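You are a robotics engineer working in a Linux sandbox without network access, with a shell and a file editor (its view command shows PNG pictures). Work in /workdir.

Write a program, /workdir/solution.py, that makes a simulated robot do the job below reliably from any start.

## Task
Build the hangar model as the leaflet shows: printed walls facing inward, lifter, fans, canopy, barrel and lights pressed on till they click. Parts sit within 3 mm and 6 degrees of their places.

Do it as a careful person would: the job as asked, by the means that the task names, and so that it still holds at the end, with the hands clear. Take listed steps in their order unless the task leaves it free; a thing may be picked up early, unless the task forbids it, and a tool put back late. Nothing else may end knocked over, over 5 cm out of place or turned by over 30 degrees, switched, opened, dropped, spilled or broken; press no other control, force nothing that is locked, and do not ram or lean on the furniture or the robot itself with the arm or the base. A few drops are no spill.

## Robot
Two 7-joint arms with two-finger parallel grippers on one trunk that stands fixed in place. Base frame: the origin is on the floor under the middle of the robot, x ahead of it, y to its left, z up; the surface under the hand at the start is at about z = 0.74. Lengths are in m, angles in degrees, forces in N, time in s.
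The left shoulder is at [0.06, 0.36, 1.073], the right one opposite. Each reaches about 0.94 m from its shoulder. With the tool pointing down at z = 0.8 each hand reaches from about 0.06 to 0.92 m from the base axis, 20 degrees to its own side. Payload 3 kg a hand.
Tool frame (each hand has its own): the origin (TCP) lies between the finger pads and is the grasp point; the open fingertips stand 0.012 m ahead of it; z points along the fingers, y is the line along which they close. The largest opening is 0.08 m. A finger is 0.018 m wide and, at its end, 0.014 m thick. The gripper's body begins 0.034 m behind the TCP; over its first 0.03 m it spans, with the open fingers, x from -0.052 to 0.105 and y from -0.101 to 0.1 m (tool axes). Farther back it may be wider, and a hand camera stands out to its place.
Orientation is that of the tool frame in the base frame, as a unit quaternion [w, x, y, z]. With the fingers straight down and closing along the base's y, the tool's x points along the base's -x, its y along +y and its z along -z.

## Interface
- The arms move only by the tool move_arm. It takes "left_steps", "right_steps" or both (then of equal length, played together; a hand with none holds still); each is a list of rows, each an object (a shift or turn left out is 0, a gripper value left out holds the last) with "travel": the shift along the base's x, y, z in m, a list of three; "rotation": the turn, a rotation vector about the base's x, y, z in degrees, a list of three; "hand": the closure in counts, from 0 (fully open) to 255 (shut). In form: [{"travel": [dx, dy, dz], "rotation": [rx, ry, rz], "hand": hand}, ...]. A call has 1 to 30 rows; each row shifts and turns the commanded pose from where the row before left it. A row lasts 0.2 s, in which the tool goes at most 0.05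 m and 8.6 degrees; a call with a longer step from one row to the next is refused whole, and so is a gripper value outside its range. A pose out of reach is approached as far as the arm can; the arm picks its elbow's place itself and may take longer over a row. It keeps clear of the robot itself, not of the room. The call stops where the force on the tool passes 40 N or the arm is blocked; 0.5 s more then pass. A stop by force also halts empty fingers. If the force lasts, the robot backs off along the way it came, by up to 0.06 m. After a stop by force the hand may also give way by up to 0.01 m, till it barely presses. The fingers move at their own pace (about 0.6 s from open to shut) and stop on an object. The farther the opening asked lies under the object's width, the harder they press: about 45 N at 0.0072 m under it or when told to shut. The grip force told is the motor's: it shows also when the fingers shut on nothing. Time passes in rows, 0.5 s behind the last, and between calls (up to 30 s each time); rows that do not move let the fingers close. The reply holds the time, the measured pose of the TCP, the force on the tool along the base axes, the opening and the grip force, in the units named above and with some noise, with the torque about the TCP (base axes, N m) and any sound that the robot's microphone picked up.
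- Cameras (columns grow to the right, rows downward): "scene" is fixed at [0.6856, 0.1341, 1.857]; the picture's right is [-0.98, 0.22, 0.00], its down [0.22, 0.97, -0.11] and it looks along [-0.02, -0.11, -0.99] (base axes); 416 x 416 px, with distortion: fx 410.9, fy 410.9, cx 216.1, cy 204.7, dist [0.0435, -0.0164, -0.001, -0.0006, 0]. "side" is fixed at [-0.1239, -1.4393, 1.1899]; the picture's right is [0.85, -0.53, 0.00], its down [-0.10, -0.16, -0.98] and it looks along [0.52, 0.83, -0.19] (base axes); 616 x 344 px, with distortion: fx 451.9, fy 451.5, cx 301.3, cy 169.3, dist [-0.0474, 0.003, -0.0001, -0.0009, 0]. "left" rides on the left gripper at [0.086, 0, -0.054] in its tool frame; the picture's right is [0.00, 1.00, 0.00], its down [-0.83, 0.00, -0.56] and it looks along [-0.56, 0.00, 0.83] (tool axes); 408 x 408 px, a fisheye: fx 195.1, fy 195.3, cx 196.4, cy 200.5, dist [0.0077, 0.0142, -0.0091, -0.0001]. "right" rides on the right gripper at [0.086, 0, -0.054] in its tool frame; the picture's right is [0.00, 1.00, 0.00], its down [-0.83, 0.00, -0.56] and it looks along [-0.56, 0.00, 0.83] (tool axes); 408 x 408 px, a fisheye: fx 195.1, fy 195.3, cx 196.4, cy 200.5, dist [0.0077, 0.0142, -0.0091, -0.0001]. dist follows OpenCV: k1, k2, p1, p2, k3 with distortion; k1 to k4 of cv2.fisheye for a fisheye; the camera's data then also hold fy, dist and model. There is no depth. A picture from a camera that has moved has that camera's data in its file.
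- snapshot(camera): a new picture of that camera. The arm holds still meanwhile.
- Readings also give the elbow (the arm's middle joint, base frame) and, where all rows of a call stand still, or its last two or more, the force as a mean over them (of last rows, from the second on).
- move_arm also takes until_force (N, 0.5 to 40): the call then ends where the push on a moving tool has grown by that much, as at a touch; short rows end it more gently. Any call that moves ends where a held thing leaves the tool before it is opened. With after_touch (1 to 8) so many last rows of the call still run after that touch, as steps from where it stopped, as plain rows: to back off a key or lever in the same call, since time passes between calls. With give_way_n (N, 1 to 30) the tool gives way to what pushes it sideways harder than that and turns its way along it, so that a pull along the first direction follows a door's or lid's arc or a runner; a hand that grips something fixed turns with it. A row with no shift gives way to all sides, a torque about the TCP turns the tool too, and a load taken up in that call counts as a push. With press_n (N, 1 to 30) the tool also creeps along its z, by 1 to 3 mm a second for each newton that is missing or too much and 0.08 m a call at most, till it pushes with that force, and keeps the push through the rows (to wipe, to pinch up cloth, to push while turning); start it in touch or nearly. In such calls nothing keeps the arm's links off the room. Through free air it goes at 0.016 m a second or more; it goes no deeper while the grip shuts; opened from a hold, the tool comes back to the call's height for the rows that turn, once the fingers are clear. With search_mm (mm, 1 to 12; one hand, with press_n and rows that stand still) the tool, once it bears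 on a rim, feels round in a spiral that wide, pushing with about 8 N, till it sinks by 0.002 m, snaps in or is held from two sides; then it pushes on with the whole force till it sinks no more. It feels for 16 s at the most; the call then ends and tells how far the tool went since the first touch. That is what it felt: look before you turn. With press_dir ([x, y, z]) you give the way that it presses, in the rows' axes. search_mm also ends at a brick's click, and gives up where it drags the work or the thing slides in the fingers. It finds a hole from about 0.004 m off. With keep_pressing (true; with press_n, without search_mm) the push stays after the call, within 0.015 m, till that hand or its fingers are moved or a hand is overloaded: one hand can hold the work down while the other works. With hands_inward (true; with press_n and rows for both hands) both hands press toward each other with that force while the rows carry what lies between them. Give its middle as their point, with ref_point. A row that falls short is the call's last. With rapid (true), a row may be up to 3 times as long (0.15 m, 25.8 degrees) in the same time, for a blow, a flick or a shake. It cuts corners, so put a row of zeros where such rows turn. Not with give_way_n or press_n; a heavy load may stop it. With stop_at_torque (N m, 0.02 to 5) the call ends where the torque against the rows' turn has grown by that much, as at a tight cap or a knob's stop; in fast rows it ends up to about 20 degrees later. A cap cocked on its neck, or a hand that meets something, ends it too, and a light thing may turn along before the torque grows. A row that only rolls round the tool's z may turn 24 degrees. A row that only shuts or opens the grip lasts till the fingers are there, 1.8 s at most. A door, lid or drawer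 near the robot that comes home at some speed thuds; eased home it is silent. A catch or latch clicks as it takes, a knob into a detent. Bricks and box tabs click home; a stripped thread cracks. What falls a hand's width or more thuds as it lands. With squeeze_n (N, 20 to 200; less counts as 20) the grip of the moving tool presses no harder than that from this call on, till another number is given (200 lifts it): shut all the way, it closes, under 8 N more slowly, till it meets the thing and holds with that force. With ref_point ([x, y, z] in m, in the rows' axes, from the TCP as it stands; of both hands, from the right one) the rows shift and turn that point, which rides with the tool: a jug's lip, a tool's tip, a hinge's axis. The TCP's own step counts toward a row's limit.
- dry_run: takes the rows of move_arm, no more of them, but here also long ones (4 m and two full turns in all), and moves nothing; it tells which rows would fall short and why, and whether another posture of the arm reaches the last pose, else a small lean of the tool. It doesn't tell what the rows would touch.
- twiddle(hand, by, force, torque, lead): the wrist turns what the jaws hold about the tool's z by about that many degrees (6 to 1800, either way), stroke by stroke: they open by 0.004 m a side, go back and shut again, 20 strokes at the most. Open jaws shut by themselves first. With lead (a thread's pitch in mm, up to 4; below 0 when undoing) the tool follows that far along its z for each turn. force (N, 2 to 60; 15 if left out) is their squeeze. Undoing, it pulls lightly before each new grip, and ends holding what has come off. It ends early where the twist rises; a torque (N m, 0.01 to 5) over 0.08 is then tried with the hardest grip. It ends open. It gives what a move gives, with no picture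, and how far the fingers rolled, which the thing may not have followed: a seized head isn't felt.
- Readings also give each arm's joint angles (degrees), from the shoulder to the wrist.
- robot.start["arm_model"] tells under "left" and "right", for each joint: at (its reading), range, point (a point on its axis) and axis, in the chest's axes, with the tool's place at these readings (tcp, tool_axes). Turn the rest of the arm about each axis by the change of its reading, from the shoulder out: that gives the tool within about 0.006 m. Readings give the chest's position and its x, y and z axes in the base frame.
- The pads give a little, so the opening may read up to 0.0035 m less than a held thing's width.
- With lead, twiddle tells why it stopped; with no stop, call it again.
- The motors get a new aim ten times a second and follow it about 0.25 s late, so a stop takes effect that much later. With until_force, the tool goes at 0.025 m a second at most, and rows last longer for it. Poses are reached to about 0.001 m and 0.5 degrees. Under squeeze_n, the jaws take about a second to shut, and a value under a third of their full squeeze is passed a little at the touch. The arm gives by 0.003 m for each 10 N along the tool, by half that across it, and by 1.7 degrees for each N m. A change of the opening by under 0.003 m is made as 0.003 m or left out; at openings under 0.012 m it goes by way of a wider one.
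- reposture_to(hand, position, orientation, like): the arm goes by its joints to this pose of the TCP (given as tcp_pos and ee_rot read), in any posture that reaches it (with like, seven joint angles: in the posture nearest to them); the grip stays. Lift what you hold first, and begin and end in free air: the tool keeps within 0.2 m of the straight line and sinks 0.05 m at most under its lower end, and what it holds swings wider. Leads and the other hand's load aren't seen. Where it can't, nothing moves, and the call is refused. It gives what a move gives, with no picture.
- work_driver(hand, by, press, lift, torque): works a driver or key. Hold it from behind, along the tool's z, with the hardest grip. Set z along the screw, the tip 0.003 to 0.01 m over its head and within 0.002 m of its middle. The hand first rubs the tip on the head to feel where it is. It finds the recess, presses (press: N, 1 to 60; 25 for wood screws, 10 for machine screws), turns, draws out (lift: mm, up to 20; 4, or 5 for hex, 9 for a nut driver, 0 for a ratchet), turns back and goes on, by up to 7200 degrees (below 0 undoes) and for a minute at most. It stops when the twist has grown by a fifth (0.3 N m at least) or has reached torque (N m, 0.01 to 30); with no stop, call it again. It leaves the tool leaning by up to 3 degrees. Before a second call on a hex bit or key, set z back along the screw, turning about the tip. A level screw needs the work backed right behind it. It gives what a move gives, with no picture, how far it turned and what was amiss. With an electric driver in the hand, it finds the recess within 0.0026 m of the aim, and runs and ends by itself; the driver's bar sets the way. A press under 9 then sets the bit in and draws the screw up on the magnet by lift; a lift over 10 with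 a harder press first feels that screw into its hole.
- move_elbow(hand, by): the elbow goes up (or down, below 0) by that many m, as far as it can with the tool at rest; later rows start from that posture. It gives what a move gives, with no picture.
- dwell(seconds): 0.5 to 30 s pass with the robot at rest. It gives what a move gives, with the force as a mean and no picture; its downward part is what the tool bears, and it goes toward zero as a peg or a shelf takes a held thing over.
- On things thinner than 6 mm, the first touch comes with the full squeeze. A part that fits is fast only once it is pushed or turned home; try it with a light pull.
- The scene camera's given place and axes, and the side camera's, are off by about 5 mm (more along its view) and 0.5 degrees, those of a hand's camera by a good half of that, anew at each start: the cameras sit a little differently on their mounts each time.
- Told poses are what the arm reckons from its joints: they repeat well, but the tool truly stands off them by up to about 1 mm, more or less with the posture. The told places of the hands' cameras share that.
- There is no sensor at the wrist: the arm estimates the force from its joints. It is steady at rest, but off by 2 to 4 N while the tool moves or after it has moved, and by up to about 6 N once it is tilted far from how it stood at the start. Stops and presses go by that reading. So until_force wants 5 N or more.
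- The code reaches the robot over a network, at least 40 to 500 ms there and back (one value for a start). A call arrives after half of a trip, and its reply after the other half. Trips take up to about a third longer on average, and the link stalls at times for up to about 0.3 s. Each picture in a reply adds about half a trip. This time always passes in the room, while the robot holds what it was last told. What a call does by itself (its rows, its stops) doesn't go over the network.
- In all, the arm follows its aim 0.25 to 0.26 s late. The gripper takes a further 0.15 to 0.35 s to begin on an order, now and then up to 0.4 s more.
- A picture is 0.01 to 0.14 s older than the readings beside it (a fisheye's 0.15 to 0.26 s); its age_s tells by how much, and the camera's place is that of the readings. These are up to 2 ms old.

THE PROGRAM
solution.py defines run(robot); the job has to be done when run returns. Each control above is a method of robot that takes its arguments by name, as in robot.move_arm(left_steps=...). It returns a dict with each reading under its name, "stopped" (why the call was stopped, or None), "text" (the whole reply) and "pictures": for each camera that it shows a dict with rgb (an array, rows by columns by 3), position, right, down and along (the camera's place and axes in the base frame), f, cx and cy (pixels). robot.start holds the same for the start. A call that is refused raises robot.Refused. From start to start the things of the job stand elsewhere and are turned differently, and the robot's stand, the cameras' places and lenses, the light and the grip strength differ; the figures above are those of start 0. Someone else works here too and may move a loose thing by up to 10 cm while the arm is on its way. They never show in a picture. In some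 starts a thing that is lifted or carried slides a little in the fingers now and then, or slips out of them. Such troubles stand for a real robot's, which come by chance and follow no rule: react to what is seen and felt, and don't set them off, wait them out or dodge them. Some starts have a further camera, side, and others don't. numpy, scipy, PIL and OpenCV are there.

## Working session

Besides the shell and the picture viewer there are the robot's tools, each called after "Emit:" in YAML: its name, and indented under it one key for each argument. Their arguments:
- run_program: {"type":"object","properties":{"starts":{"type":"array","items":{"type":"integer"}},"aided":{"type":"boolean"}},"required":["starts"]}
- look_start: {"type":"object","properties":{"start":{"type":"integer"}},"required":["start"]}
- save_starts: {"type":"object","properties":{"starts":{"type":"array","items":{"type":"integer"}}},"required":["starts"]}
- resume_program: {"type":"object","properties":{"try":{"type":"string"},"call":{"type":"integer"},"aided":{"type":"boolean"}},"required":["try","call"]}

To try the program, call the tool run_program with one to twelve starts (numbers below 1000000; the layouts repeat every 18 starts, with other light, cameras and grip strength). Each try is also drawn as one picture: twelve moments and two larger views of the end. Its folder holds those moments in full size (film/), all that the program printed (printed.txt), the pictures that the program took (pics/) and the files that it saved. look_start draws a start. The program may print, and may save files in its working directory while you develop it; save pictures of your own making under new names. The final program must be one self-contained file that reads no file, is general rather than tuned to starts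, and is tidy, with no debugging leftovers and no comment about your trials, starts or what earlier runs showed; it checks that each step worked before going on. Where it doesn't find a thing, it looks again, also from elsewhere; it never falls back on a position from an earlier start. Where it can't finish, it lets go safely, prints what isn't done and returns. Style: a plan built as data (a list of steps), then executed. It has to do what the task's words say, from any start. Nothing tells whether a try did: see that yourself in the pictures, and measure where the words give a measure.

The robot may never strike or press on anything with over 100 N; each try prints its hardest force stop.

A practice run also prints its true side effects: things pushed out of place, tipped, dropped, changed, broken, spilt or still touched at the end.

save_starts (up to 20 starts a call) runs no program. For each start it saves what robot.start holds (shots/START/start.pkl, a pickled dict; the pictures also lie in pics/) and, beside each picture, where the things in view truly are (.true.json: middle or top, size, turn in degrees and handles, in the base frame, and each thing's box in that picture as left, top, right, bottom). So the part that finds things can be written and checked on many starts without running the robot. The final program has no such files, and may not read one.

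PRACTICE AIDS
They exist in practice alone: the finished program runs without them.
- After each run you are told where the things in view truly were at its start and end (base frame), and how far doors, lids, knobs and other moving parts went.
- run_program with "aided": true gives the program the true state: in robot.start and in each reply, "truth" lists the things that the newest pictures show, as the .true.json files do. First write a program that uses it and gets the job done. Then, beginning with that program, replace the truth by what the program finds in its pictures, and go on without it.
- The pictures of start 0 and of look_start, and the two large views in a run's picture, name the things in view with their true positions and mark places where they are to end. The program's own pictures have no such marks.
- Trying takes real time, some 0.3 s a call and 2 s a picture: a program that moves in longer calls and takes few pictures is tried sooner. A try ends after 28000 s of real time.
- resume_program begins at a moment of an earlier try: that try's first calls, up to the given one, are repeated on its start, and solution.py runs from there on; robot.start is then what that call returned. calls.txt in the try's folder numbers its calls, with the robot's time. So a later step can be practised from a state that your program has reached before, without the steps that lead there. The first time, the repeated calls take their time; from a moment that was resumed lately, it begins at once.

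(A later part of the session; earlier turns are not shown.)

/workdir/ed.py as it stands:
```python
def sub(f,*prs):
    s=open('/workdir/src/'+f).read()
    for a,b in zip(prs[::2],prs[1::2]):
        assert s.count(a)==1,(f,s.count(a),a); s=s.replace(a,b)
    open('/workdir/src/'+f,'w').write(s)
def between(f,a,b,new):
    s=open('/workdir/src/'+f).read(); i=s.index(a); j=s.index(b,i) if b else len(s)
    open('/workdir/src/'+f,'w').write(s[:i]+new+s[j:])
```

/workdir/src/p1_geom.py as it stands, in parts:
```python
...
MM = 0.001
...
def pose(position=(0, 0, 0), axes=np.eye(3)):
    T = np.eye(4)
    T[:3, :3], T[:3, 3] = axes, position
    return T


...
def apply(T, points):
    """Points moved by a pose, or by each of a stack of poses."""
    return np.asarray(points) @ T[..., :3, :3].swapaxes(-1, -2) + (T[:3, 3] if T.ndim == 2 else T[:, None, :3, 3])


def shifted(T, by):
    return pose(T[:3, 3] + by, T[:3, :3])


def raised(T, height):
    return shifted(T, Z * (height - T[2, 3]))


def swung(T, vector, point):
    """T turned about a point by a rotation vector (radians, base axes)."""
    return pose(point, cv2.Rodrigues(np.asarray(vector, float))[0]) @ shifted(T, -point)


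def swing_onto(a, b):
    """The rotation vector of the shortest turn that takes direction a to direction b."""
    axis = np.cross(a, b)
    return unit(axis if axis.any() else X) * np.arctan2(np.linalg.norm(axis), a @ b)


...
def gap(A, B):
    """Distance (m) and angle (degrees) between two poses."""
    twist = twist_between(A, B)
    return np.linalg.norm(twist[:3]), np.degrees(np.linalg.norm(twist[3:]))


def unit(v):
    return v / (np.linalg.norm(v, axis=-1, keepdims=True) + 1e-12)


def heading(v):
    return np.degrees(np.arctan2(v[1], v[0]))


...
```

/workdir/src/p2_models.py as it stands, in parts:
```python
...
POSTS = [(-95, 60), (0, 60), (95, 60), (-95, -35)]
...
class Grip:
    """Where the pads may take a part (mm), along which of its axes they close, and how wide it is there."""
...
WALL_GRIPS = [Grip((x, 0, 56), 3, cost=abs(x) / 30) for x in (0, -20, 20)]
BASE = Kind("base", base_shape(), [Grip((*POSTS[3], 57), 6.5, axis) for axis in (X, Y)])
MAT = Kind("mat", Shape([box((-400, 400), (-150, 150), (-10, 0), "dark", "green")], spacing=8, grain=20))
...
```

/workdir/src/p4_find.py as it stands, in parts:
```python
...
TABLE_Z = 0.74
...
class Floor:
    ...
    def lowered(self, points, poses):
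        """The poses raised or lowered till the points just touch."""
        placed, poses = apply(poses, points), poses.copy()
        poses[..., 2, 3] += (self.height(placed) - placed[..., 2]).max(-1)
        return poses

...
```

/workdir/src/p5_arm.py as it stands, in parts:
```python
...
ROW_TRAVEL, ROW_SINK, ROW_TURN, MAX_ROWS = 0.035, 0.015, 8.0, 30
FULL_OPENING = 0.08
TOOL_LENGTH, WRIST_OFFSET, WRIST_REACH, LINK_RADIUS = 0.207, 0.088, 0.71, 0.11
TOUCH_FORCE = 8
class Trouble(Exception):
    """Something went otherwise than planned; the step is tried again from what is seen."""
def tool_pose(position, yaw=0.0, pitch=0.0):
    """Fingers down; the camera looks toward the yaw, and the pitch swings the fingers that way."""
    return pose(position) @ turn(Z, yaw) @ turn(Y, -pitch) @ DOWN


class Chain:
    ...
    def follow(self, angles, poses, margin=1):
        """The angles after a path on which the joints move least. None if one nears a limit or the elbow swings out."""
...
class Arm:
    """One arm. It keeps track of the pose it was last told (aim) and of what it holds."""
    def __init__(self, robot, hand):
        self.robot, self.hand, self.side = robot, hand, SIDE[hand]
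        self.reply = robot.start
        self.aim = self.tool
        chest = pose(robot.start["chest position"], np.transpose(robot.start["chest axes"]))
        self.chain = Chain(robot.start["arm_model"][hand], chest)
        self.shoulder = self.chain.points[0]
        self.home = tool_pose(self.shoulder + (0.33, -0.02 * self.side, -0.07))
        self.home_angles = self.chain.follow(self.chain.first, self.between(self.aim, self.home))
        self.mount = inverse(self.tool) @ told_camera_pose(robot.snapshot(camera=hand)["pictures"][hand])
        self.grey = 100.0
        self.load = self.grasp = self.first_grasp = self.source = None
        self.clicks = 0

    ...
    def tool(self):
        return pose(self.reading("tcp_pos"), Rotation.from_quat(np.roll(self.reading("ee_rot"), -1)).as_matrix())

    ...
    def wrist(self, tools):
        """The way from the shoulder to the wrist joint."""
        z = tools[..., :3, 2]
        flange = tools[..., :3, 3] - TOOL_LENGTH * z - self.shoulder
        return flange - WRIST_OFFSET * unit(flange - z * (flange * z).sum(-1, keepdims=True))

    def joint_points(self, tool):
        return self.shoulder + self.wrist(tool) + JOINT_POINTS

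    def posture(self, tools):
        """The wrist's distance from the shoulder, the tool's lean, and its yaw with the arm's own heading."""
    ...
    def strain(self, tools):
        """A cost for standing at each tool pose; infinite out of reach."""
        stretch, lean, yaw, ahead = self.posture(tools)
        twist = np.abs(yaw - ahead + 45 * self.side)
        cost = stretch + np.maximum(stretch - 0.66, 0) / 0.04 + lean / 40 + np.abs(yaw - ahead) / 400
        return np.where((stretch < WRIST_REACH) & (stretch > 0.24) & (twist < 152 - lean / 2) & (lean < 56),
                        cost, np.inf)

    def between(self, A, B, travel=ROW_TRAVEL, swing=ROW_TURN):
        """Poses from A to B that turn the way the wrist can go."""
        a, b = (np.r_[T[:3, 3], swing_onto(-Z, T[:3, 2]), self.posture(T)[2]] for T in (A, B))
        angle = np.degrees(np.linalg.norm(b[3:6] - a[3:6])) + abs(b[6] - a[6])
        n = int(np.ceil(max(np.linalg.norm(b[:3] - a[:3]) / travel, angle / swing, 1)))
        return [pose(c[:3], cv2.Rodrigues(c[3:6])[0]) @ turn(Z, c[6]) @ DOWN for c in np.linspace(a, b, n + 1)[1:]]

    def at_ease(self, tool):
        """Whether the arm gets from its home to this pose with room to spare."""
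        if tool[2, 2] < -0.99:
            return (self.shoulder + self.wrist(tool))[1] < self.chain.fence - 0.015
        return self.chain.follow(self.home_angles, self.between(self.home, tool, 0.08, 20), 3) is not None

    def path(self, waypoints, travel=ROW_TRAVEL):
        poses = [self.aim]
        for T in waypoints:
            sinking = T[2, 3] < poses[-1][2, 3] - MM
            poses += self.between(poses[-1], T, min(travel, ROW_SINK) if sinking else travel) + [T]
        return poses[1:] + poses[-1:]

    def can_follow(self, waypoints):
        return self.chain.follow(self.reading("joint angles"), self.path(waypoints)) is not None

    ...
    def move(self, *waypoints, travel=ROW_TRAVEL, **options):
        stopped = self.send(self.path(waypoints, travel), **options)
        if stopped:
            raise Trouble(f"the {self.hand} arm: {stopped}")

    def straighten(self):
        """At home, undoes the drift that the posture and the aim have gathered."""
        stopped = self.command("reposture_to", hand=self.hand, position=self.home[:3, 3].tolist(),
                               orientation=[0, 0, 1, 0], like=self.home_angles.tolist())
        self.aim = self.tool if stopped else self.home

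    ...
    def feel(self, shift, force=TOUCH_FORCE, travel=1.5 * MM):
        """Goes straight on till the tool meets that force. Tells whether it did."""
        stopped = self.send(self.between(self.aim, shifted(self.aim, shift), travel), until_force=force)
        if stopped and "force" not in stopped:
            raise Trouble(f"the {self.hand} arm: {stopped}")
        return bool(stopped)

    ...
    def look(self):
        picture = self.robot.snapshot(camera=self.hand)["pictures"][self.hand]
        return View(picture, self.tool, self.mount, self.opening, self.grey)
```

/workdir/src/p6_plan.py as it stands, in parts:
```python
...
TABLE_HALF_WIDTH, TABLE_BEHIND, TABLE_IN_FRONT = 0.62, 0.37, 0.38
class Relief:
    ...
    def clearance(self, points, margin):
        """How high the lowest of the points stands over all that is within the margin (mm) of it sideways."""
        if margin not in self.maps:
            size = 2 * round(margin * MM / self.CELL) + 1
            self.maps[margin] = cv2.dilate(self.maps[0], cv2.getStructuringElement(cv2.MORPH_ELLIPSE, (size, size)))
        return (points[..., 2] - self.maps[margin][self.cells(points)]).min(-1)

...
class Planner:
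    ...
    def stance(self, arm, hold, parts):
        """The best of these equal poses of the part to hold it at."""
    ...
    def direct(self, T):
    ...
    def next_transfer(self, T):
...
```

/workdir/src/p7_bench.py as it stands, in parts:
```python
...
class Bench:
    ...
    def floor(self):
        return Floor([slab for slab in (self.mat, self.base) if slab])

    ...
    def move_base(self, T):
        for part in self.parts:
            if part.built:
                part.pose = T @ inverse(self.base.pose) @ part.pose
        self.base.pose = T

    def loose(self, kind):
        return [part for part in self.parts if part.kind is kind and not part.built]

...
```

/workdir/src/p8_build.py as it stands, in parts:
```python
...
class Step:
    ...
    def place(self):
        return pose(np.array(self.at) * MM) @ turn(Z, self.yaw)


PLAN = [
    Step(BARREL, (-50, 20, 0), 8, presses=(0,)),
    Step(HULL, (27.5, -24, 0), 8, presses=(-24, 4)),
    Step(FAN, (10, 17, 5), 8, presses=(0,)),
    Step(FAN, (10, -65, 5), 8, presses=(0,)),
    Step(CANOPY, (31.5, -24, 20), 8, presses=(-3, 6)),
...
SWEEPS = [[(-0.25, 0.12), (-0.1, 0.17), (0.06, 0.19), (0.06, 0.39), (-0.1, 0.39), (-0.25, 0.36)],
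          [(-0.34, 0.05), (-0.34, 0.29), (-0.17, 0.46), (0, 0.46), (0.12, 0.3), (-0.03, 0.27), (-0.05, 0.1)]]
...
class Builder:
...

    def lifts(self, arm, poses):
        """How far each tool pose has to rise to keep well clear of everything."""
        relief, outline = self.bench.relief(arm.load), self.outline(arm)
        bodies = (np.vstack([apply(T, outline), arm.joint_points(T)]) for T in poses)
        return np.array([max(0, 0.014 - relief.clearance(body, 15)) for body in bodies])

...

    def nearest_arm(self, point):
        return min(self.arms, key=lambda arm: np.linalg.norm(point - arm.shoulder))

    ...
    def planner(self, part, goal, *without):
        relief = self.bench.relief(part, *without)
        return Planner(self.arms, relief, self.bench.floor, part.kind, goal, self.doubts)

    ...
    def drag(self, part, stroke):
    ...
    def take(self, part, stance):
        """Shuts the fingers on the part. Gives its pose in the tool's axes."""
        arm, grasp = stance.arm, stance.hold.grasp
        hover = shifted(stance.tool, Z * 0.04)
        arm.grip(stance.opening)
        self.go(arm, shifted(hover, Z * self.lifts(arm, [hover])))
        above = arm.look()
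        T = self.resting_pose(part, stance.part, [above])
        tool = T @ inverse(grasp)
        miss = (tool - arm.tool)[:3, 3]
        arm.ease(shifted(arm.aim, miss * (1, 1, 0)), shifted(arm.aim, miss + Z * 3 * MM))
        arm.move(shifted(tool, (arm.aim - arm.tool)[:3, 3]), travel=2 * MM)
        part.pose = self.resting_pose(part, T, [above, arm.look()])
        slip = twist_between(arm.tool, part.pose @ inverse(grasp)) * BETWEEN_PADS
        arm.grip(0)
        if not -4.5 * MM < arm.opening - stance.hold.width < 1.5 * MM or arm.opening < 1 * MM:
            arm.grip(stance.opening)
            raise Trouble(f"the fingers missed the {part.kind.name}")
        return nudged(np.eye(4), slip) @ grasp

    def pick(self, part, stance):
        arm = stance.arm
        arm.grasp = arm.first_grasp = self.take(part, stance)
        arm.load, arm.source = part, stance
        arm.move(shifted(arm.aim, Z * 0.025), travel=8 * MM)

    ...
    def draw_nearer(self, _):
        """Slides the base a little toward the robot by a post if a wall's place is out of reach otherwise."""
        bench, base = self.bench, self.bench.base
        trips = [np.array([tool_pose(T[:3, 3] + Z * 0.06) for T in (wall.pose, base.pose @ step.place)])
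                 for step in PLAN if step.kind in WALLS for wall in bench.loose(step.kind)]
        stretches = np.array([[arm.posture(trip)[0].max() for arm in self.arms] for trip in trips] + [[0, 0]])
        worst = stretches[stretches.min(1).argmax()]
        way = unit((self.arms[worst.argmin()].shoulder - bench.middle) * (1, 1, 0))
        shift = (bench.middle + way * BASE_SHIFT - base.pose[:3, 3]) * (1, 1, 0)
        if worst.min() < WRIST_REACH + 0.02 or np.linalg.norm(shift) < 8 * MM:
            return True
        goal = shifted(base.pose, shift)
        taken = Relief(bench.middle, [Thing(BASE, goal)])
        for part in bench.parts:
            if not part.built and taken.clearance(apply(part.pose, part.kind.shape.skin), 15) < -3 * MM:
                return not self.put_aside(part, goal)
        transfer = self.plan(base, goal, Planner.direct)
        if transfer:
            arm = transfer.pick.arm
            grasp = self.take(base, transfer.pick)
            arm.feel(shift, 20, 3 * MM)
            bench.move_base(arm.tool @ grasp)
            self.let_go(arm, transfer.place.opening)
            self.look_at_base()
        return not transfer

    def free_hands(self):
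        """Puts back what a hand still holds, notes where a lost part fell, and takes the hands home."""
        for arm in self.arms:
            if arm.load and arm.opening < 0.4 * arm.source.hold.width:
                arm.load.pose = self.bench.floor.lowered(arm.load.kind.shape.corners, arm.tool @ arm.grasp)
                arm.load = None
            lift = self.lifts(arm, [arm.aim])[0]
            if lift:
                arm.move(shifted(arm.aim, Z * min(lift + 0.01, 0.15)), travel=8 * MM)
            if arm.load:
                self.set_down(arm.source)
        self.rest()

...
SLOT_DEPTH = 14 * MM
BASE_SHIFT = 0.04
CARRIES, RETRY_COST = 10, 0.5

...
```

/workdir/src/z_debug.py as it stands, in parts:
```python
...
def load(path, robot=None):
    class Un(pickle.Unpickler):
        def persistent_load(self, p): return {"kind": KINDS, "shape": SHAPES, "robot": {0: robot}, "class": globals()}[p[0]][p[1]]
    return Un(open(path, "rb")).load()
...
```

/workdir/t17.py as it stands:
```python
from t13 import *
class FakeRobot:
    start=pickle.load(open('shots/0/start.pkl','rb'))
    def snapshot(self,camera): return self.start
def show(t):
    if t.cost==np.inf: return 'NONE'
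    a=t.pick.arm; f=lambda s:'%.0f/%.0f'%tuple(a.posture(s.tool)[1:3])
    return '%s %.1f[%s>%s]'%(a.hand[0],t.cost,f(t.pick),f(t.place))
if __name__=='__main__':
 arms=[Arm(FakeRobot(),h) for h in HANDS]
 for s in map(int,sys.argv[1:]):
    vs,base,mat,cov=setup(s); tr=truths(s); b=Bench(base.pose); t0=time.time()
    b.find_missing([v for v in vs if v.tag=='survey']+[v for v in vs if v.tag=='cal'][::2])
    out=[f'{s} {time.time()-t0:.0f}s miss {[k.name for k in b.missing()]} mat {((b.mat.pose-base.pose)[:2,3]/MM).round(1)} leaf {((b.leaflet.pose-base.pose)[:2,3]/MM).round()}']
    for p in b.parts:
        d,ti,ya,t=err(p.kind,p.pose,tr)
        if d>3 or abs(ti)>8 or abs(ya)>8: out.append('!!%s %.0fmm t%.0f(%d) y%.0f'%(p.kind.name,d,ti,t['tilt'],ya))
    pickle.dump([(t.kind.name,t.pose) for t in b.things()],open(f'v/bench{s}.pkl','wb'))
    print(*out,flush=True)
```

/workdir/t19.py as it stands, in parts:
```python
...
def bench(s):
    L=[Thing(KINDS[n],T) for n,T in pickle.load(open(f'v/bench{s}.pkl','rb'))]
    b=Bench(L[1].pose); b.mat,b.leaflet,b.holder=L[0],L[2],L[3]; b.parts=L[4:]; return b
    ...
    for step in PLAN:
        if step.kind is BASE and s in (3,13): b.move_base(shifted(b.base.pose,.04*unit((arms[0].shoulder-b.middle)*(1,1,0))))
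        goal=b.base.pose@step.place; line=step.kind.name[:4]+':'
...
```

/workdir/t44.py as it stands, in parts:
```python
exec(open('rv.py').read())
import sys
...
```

View /workdir/start0/pics/000_side.png

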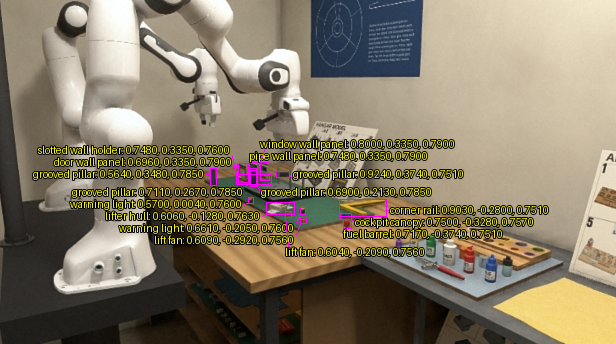

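View /workdir/start0/pics/000_scene.png

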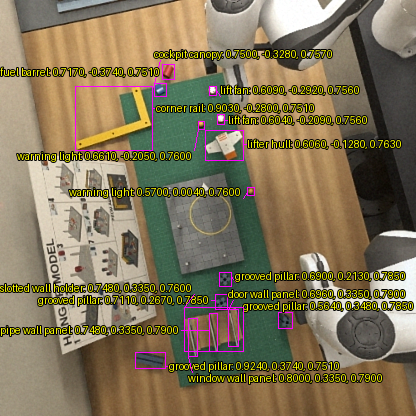

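```bash
cd /workdir; cat > e1.py <<'EOF'
from ed import *
sub('p5_arm.py',
'self.home = tool_pose(self.shoulder + (0.33, -0.02 * self.side, -0.07))',
'self.home = tool_pose(self.shoulder + (0.46, 0, 0.06))',
'''        cost = stretch + np.maximum(stretch - 0.66, 0) / 0.04 + lean / 40 + np.abs(yaw - ahead) / 400
        return np.where((stretch < WRIST_REACH) & (stretch > 0.24) & (twist < 152 - lean / 2) & (lean < 56),
                        cost, np.inf)
''',
'''        cost = 0.5 + np.abs(stretch - 0.5) + np.maximum(np.abs(stretch - 0.51) - 0.15, 0) / 0.04
        cost += lean / 40 + np.abs(yaw - ahead) / 400
        ends = tools[:, :2, 3], tools[:, :2, 3] - TOOL_LENGTH * tools[:, :2, 2]
        apart = np.linalg.norm(ends - self.home[:2, 3] * (1, -1), axis=-1).min(0) > HANDS_APART
        return np.where((stretch < WRIST_REACH) & (stretch > 0.24) & (twist < 152 - lean / 2) & (lean < 56) & apart,
                        cost, np.inf)
''',
'"""A cost for standing at each tool pose; infinite out of reach."""',
'"""A cost for standing at each tool pose; infinite out of reach and near the other arm\'s home."""',
'TOOL_LENGTH, WRIST_OFFSET, WRIST_REACH, LINK_RADIUS = 0.207, 0.088, 0.71, 0.11',
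'TOOL_LENGTH, WRIST_OFFSET, WRIST_REACH, LINK_RADIUS, HANDS_APART = 0.207, 0.088, 0.71, 0.11, 0.23',
'''            sinking = T[2, 3] < poses[-1][2, 3] - MM
            poses += self.between(poses[-1], T, min(travel, ROW_SINK) if sinking else travel) + [T]
''',
'''            steepness = max(unit((poses[-1] - T)[:3, 3])[2], 0.01)
            poses += self.between(poses[-1], T, min(travel, ROW_SINK / steepness)) + [T]
''')
sub('p2_models.py','[Grip((*POSTS[3], 57), 6.5, axis) for axis in (X, Y)]','[Grip((*POSTS[1], 57), 6.5, X)]')
EOF
python3 e1.py; cat > t45.py <<'EOF'
exec(open('t44.py').read().split("if __name__")[0])
class FakeRobot:
    start=pickle.load(open('shots/0/start.pkl','rb'))
    def snapshot(self,camera): return self.start
arm=Arm(FakeRobot(),'left'); print(arm.home_angles, arm.chain.limits)
for fence in (.42,.57):
  arm.chain.fence=fence
  for z in (.77,.93):
    print('fence',fence,'z',z)
    for x in (.38,.42,.46,.5,.55,.6,.7,.8):
        row=[]
        for y in (.45,.4,.35,.3,.25,.2,.1,0,-.1):
            n=m=0
            for yaw in range(-180,180,30):
                T=tool_pose((x,y,z),yaw)
                if np.isfinite(arm.strain(T[None])[0]):
                    m+=1; n+=arm.chain.follow(arm.home_angles,arm.between(arm.home,raised(T,max(z,.85)),.05,15)+arm.between(raised(T,max(z,.85)),T,.05,15),3) is not None
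            row.append('%2d/%2d'%(n,m))
        print(x,*row)
EOF
python3 t45.py
```

```text
[  1.07 -17.49  -0.94 128.29  -0.3   69.2    0.26] [[-164.  -99. -164.    6. -164.  -33. -209.]
 [ 164.   99.  164.  174.  164.  179.  119.]]
fence 0.42 z 0.77
0.38  0/11  0/10  0/10  0/10  0/10  8/10  9/10 10/10 10/10
0.42  0/11  8/10  9/10  9/10  9/11 10/10  9/10 10/11 10/10
0.46  0/10  9/10 10/10  9/10  9/11 10/10 10/10  9/10 10/10
0.5  0/10 10/10 10/10 10/10  9/11 10/10 10/10  9/10 10/11
0.55  0/10 10/10 10/10 10/10 10/10 10/10 10/10 10/10 10/11
0.6  0/10 10/10 10/10 10/10 10/10 10/11 10/10 10/10 10/10
0.7  0/10 10/10 10/10 10/10 10/10 11/11 10/10 10/10 10/10
0.8  0/10 10/10 10/10 10/10 10/10 10/10 10/10  0/ 0  0/ 0
fence 0.42 z 0.93
0.38  0/11  0/10  0/10  0/10  0/10  5/10  8/10 10/10 10/10
0.42  0/11  8/10  9/10  9/10  9/11  9/10 10/10 11/11 10/10
0.46  0/10 10/10 10/10 10/10 11/11 10/10 10/10 10/10 10/10
0.5  0/10 10/10 10/10 10/10 11/11 10/10 10/10 10/10 10/11
0.55  0/10 10/10 10/10 10/10 10/10 10/10 10/10 10/10 10/11
0.6  0/10 10/10 10/10 10/10 10/10 11/11 10/10 10/10 10/10
0.7  0/10 10/10 10/10 10/10 10/10 11/11 10/10 10/10 10/10
0.8  0/10 10/10 10/10 10/10 10/10 10/10 10/10  0/ 0  0/ 0
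fence 0.57 z 0.77
0.38  0/11  0/10  0/10  0/10  0/10  8/10  9/10 10/10 10/10
0.42  9/11  9/10  9/10  9/10  9/11 10/10  9/10 10/11 10/10
0.46  9/10  9/10 10/10  9/10  9/11 10/10 10/10  9/10 10/10
0.5  9/10 10/10 10/10 10/10  9/11 10/10 10/10  9/10 10/11
0.55 10/10 10/10 10/10 10/10 10/10 10/10 10/10 10/10 10/11
0.6 10/10 10/10 10/10 10/10 10/10 10/11 10/10 10/10 10/10
0.7 10/10 10/10 10/10 10/10 10/10 11/11 10/10 10/10 10/10
0.8 10/10 10/10 10/10 10/10 10/10 10/10 10/10  0/ 0  0/ 0
fence 0.57 z 0.93
0.38  0/11  0/10  0/10  0/10  0/10 10/10 10/10 10/10 10/10
0.42 11/11 10/10 10/10 10/10 11/11 10/10 10/10 11/11 10/10
0.46 10/10 10/10 10/10 10/10 11/11 10/10 10/10 10/10 10/10
0.5 10/10 10/10 10/10 10/10 11/11 10/10 10/10 10/10 10/11
0.55 10/10 10/10 10/10 10/10 10/10 10/10 10/10 10/10 10/11
0.6 10/10 10/10 10/10 10/10 10/10 11/11 10/10 10/10 10/10
0.7 10/10 10/10 10/10 10/10 10/10 11/11 10/10 10/10 10/10
0.8 10/10 10/10 10/10 10/10 10/10 10/10 10/10  0/ 0  0/ 0
```

```bash
cd /workdir; cat > e1.py <<'EOF'
from ed import *
sub('p5_arm.py',
'''        if tool[2, 2] < -0.99:
            return (self.shoulder + self.wrist(tool))[1] < self.chain.fence - 0.015
''','''        wrist = self.wrist(tool)
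        if tool[2, 2] < -0.99 and wrist[0] > 0.4:
            return (self.shoulder + wrist)[1] < self.chain.fence - 0.015
''')
between('p8_build.py','    def lifts(self, arm, poses):','    def nearest_arm(','''    def clear_heights(self, arm, poses, ground=0):
        """For each tool pose: the height from which on it keeps well clear of everything, and above that ground."""
        relief, outline = self.bench.relief(arm.load), self.outline(arm)
        bodies = (np.vstack([apply(T, outline), arm.joint_points(T)]) for T in poses)
        return np.array([T[2, 3] + max(0.014 - relief.clearance(body, 15), ground - body[:, 2].min())
                         for T, body in zip(poses, bodies)])

    def lifted(self, arm, T):
        return raised(T, self.clear_heights(arm, [T])[0])

    def route(self, arm, goal):
        """A way that rises, crosses at a clear height and sinks toward the goal: straight, or nearer the arm's home."""
        ground = TALLEST_PART * (np.linalg.norm((goal - arm.aim)[:2, 3]) > 0.03)
        inward = [shifted(T, (arm.home - T)[:3, 3] * (0.6, 0.6, 0)) for T in (arm.aim, goal)]
        upright = [tool_pose(T[:3, 3], arm.posture(T)[2]) for T in inward]
        for stops in ([arm.aim, *middle, goal] for middle in ([], upright, inward)):
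            path = [arm.aim] + [T for A, B in zip(stops, stops[1:]) for T in arm.between(A, B, 0.012, 5)]
            height = self.clear_heights(arm, path, ground).max()
            route = [raised(T, height) for T in stops] + [self.lifted(arm, goal)]
            if height < arm.home[2, 3] and arm.can_follow(route):
                return route
        return None

    def rest(self, but=None):
        for arm in self.arms:
            if arm is not but and gap(arm.aim, arm.home)[0] > 0.02:
                arm.move(*self.route(arm, arm.home) or [raised(arm.aim, 0.95)])
                arm.straighten()

    def go(self, arm, goal):
        """Goes clear of everything to the goal; the last stretch down it feels its way."""
        self.rest(but=arm)
        route = self.route(arm, goal) or self.rest() or self.route(arm, goal)
        if not route:
            raise Trouble(f"the {arm.hand} arm has no clear way")
        arm.move(*route)
        drop = (route[-1] - goal)[2, 3]
        if drop > MM and arm.feel(-Z * drop, 12, 5 * MM):
            raise Trouble("something is in the way")

    def look_from(self, arm, eye):
        """Takes a picture from as near that place as reach and room allow."""
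        eye = np.minimum(eye, (np.inf, arm.chain.fence - 0.025, np.inf))
        way, ahead = unit((arm.home[:3, 3] - eye) * (1, 1, 0)), heading(eye - arm.shoulder)
        for retreat, pitch in itertools.product(np.arange(0, 0.5, 0.02), (0, 15, -15)):
            wish = tool_pose(eye + way * retreat, ahead, pitch) @ pose(-arm.mount[:3, 3])
            if arm.strain(wish[None])[0] < np.inf and arm.posture(wish)[0] < WRIST_REACH - 0.01:
                T = self.lifted(arm, wish)
                if (T - wish)[2, 3] < 0.12 and arm.at_ease(T):
                    self.go(arm, T)
                    break
        return arm.look()

''')
sub('p1_geom.py','''def raised(T, height):
    return shifted(T, Z * (height - T[2, 3]))''','''def raised(T, height):
    return shifted(T, Z * max(0, height - T[2, 3]))''')
sub('p8_build.py',
'self.go(arm, shifted(hover, Z * self.lifts(arm, [hover])))','self.go(arm, self.lifted(arm, shifted(stance.tool, Z * 0.04)))',
'        hover = shifted(stance.tool, Z * 0.04)\n','',
'''            lift = self.lifts(arm, [arm.aim])[0]
''','''            lift = (self.lifted(arm, arm.aim) - arm.aim)[2, 3]
''',
'''        worst = stretches[stretches.min(1).argmax()]
        way = unit((self.arms[worst.argmin()].shoulder - bench.middle) * (1, 1, 0))
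        shift = (bench.middle + way * BASE_SHIFT - base.pose[:3, 3]) * (1, 1, 0)
        if worst.min() < WRIST_REACH''','''        shift = (bench.middle - X * BASE_SHIFT - base.pose[:3, 3]) * (1, 1, 0)
        if stretches.min(1).max() < WRIST_REACH''',
'BASE_SHIFT = 0.04\n','BASE_SHIFT = 0.042\nTALLEST_PART = TABLE_Z + 0.095\n')
EOF
python3 e1.py; grep -n "lifts\|arm.home" src/p8_build.py; sed -i 's/b.move_base(shifted(b.base.pose,.04\*unit((arms\[0\].shoulder-b.middle)\*(1,1,0))))/print("  base",show(Planner(arms,b.relief(b.base),b.floor,BASE,shifted(b.base.pose,-X*BASE_SHIFT),[]).direct(b.base.pose))); b.move_base(shifted(b.base.pose,-X*BASE_SHIFT))/' t19.py; (python3 t19.py 0 2 3 4 6 8 > /tmp/a.txt &  python3 t19.py 9 10 11 13 14 15 > /tmp/b.txt; wait; cat /tmp/a.txt /tmp/b.txt)
```

```text
74:        inward = [shifted(T, (arm.home - T)[:3, 3] * (0.6, 0.6, 0)) for T in (arm.aim, goal)]
80:            if height < arm.home[2, 3] and arm.can_follow(route):
86:            if arm is not but and gap(arm.aim, arm.home)[0] > 0.02:
87:                arm.move(*self.route(arm, arm.home) or [raised(arm.aim, 0.95)])
104:        way, ahead = unit((arm.home[:3, 3] - eye) * (1, 1, 0)), heading(eye - arm.shoulder)
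217:            failed = [T for T in tools if not arm.can_reach(arm.home, T)]
9s 0 barr:r 7.3[20/53>50/45] l 1.4[0/-60>0/-90] 
76s 2 barr:r 9.3[22/-73>0/180] r 6.8[30/-0>50/45] l 1.3[0/-60>0/-90]  lift:r 4.5[0/89>0/0] l 2.3[0/0>0/-90]  pill:NONE DRAG l 12.1[15/-30>15/-30] l 9.8[20/-166>20/-45] r 6.7[40/135>50/135] r 1.4[0/45>0/0] 
  base r 2.3[0/0>0/0]
46s 3 barr:r 14.1[20/-84>50/-45] l 7.3[30/-45>50/45] l 1.8[0/-45>0/-90]  lift:r 3.1[15/36>0/90]  fan:r 2.1[0/9>0/180]  fan:r 1.3[0/-14>0/15]  cano:r 10.4[20/63>50/135] r 2.3[0/45>0/90]  base: pill:l 1.3[0/-30>0/0]  pill:l 1.6[0/69>0/0]  pill:l 8.0[30/-94>50/-135] r 1.4[0/45>0/0]  pill: wind:l 2.1[0/-90>0/-90]  pipe:l 1.5[0/-90>0/0]  door:l 4.4[0/-90>0/-90]  rail:r 3.4[0/0>0/0]  ligh:r 1.3[0/-7>0/15]  ligh:r 1.4[0/2>0/15] 
18s 4 fan:r 7.9[20/82>50/45] r 1.3[0/0>0/15]  pill:l 7.8[30/26>50/-135] r 1.4[0/45>0/0] 
12s 6 barr:r 7.1[20/12>50/45] l 1.4[0/-60>0/-90]  rail:r 5.8[12/8>10/225] l 2.2[0/-135>0/-90] 
18s 8 barr:r 7.7[30/4>40/45] r 1.6[0/-0>0/90]  pill:l 7.2[30/21>50/-135] r 1.4[0/45>0/-0] 
11s 9 barr:r 10.5[25/174>50/45] l 1.3[0/-45>0/-90]  rail:r 5.3[5/40>0/0] l 2.6[0/0>0/-90] 
7s 10 barr:r 7.9[30/34>50/-90] r 1.4[0/-0>0/90]  pill:l 3.0[0/7>0/-45] r 1.4[0/45>0/0] 
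51s 11 barr:r 7.3[20/-26>50/-45] r 1.4[0/15>0/90]  pill:NONE DRAG l 12.4[15/-180>15/-180] l 9.6[10/-188>10/-45] r 6.7[40/135>50/135] r 1.4[0/45>0/0] 
  base l 4.7[20/0>20/0]
187s 13 barr:r 4.1[0/1>0/45] l 2.4[0/-45>0/-90]  lift:r 3.0[0/184>0/90]  fan:r 4.2[10/10>10/180]  fan:NONE DRAG NONE  cano:r 3.1[0/181>0/90]  base: pill:l 1.4[0/32>0/0]  pill:l 2.0[0/-9>0/0]  pill:l 5.4[20/-30>20/0]  pill:l 8.6[0/-10>0/-45] l 7.3[40/-45>50/-135] r 2.1[0/45>0/0]  wind:l 3.9[0/-90>0/-90]  pipe:l 1.6[0/-90>0/0]  door:l 6.2[20/-90>20/-90]  rail:r 6.7[10/0>10/0]  ligh:r 2.0[0/-8>0/30]  ligh:r 3.0[0/-83>0/45] 
99s 14 barr:r 7.0[30/149>50/45] l 1.3[0/-60>0/-90]  fan:r 9.7[10/14>10/0] r 6.8[40/-0>30/0] r 1.3[0/0>0/15]  pill:l 7.1[40/19>50/-135] r 1.3[0/45>0/0]  ligh:r 8.5[0/3>0/45] l 7.2[40/-135>30/-90] l 1.3[0/-45>0/-30] 
18s 15 barr:r 9.6[25/-79>50/-90] r 1.4[0/-0>0/90]  lift:r 4.3[0/73>0/-0] r 2.5[0/180>0/90]  cano:NONE DRAG r 11.3[15/-0>15/-0] r 5.4[10/177>10/0]  pill:l 6.8[40/-168>50/-135] r 1.4[0/45>0/0] 
```

```bash
cd /workdir; grep -n "def route\|def clear_heights\|HANDS_APART\|POSTS\[1\]" src/p*.py; ./build.sh; python3 -c "import solution"; cat build.sh lg.sh
```

```text
src/p2_models.py:125:BASE = Kind("base", base_shape(), [Grip((*POSTS[1], 57), 6.5, X)])
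src/p5_arm.py:8:TOOL_LENGTH, WRIST_OFFSET, WRIST_REACH, LINK_RADIUS, HANDS_APART = 0.207, 0.088, 0.71, 0.11, 0.23
src/p5_arm.py:104:        apart = np.linalg.norm(ends - self.home[:2, 3] * (1, -1), axis=-1).min(0) > HANDS_APART
src/p8_build.py:61:    def clear_heights(self, arm, poses, ground=0):
src/p8_build.py:71:    def route(self, arm, goal):
#!/bin/sh
# build.sh [final] | build.sh 'RESUME="runs/009_start1/state3.pkl"'
cd /workdir
cat src/p*.py > solution.py
if [ "$1" != final ]; then cat src/z_debug.py >> solution.py; echo "$1" >> solution.py; python3 undef.py; else python3 undef.py all; fi
#!/bin/sh
# lg.sh run from to : compact log
d=$(ls -d /workdir/runs/$1* | head -1)
awk -v a=${2:-0} -v b=${3:-99999} '{n=substr($1,2)+0; if(substr($1,1,1)=="#") c=n; if(c>=a&&c<=b) print}' $d/log.txt | grep -v -e ' look v' -e 'fit fitted' -e 'fit sighting' -e ' shows ' | sed -E 's/stopped in row ([0-9]+) \((left|right) hand\): /STOP\1 /; s/the force on the tool changed.*/force/; s/ +/ /g; s/press_dir=\[0, 0, -1\]//; s/until_force/uf/; s/ move / /; s/it sank and bears.*/sank/' | cut -c1-${4:-170}
```

```bash
cd /workdir; cat > t46.py <<'EOF'
# kinematic dry run of routes
exec(open('t19.py').read().split("if __name__")[0])
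def P(T): return "(%.0f %.0f %.0f t%.0f)" % (*T[:3, 3] / MM, np.degrees(np.arccos(np.clip(abs(T[2, 2]), -1, 1))))
N=[0,0]
def send(a,poses,**k):
    q=a.chain.follow(a.q,poses,0); N[0]+=len(poses)
    if q is None: print('   CANNOT',a.hand,P(a.aim),P(poses[-1])); q=a.home_angles
    a.q=q; a.aim=poses[-1]
def straighten(a): a.q=a.home_angles; a.aim=a.home; N[1]+=1
Arm.send=send; Arm.straighten=straighten; Arm.grip=lambda a,o:None; Arm.look=lambda a:a.aim@a.mount
_r=Arm.reading; Arm.reading=lambda a,n:a.q if n=='joint angles' else _r(a,n)
_lf=Builder.look_from
def lf(B,arm,eye):
    T=_lf(B,arm,eye); d=T[:3,3]-eye
    if np.linalg.norm(d)>.11: print('   far look',arm.hand,(eye/MM).round(),(d/MM).round())
    return T
Builder.look_from=lf
for s in map(int,sys.argv[1:]):
    B=Builder(FakeRobot()); b=B.bench=bench(s); N[:]=0,0; print(s,flush=True)
    for a in B.arms: a.chain.fence=b.middle[1]+TABLE_HALF_WIDTH-LINK_RADIUS; straighten(a)
    def tr(f,*a):
        try: f(*a)
        except Trouble as e: print('   TROUBLE',f.__name__,e,[P(x) for x in a if isinstance(x,np.ndarray)])
    for a in B.arms:
        for sw in SWEEPS: tr(B.sweep,a,sw)
    for step in PLAN:
        if step.kind is BASE and s in (3,13): b.move_base(shifted(b.base.pose,-X*BASE_SHIFT))
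        goal=b.base.pose@step.place
        for _ in range(4):
            ps=b.loose(step.kind); B.rest()
            if not ps: break
            p=min(ps,key=lambda p:B.planner(p,goal).direct(p.pose).cost); tr(B.views_of,p)
            t=B.planner(p,goal).next_transfer(p.pose)
            if t.cost==np.inf: t=B.planner(p,goal).drag(p.pose)
            if t.cost<np.inf:
                a=t.pick.arm; tr(B.go,a,B.lifted(a,shifted(t.pick.tool,Z*.04))); a.move(t.pick.tool); a.load,a.grasp=p,t.pick.hold.grasp
                tr(B.go,a,shifted(t.place.tool,Z*(.022+step.lead*MM*t.final))); a.move(t.place.tool,shifted(t.place.tool,Z*.048)); a.load=None
            if t.cost==np.inf or t.final: p.pose=goal; p.built=True; break
            T=t.place.part; up=max((Z,X,-X,Y,-Y,-Z),key=lambda u:T[2,:3]@u)
            p.pose=b.floor.lowered(p.kind.shape.corners,swung(T,swing_onto(T[:3,:3]@up,Z),apply(T,p.kind.shape.centre)))
    print('  rows,homes',N,flush=True)
EOF
(timeout 560 python3 t46.py 0 3 4 6 8 2 > /tmp/a.txt 2>&1 &  timeout 560 python3 t46.py 9 10 11 14 15 13 > /tmp/b.txt 2>&1; wait; cat /tmp/a.txt /tmp/b.txt)
```

```text
0
   far look right [ 903. -280.  924.] [-117.  -24.    0.]
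  rows,homes [2198, 19]
3
  rows,homes [2642, 24]
4
  rows,homes [2313, 21]
6
  rows,homes [2442, 23]
8
  rows,homes [2356, 21]
2
  rows,homes [3038, 28]
9
  rows,homes [2489, 23]
10
  rows,homes [2150, 20]
11
   far look left [901. 269. 874.] [-117.   28.    0.]
   far look left [901. 329. 874.] [-120.   10.    0.]
  rows,homes [2699, 25]
14
   CANNOT left (380 -28 810 t30) (380 -28 950 t30)
  rows,homes [3063, 29]
15
  rows,homes [2704, 24]
13
   far look left [907. 359. 908.] [-120.    0.    0.]
  rows,homes [2525, 23]
```

```bash
cd /workdir; cat > e1.py <<'EOF'
from ed import *
sub('p5_arm.py',
'''        return self.chain.follow(self.home_angles, self.between(self.home, tool, 0.08, 20), 3) is not None
''','''        above = raised(tool, TABLE_Z + 0.13)
        poses = self.between(self.home, above, 0.08, 20) + [above] + self.between(above, tool, 0.08)
        return self.chain.follow(self.home_angles, poses, 3) is not None
''','"""Whether the arm gets from its home to this pose with room to spare."""','"""Whether the arm gets from its home down to this pose with room to spare."""')
EOF
python3 e1.py; timeout 560 python3 t46.py 14 & timeout 560 python3 t19.py 13 14; wait; ./build.sh
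```

```text
14
  base l 4.7[20/0>20/0]
28s 13 barr:r 4.1[0/1>0/45] l 2.4[0/-45>0/-90]  lift:r 3.0[0/184>0/90]  fan:r 4.2[10/10>10/180]  fan:NONE DRAG NONE  cano:r 3.1[0/181>0/90]  base: pill:l 1.4[0/32>0/0]  pill:l 2.0[0/-9>0/0]  pill:l 5.4[20/-30>20/0]  pill:l 8.1[30/-190>50/-135] r 2.1[0/45>0/0]  wind:l 3.9[0/-90>0/-90]  pipe:l 1.6[0/-90>0/0]  door:l 6.2[20/-90>20/-90]  rail:r 6.7[10/0>10/0]  ligh:r 2.0[0/-8>0/30]  ligh:r 3.0[0/-83>0/45] 
  rows,homes [2954, 27]
63s 14 barr:r 7.0[30/149>50/45] l 1.3[0/-60>0/-90]  fan:r 9.7[10/14>10/0] r 6.8[40/-0>30/0] r 1.3[0/0>0/15]  pill:l 7.1[40/19>50/-135] r 1.3[0/45>0/0]  ligh:r 8.3[40/183>30/135] l 1.3[0/-45>0/-30] 
```

```bash
cd /workdir; ./build.sh; python3 -c "import solution"
```

```text
(no output)
```

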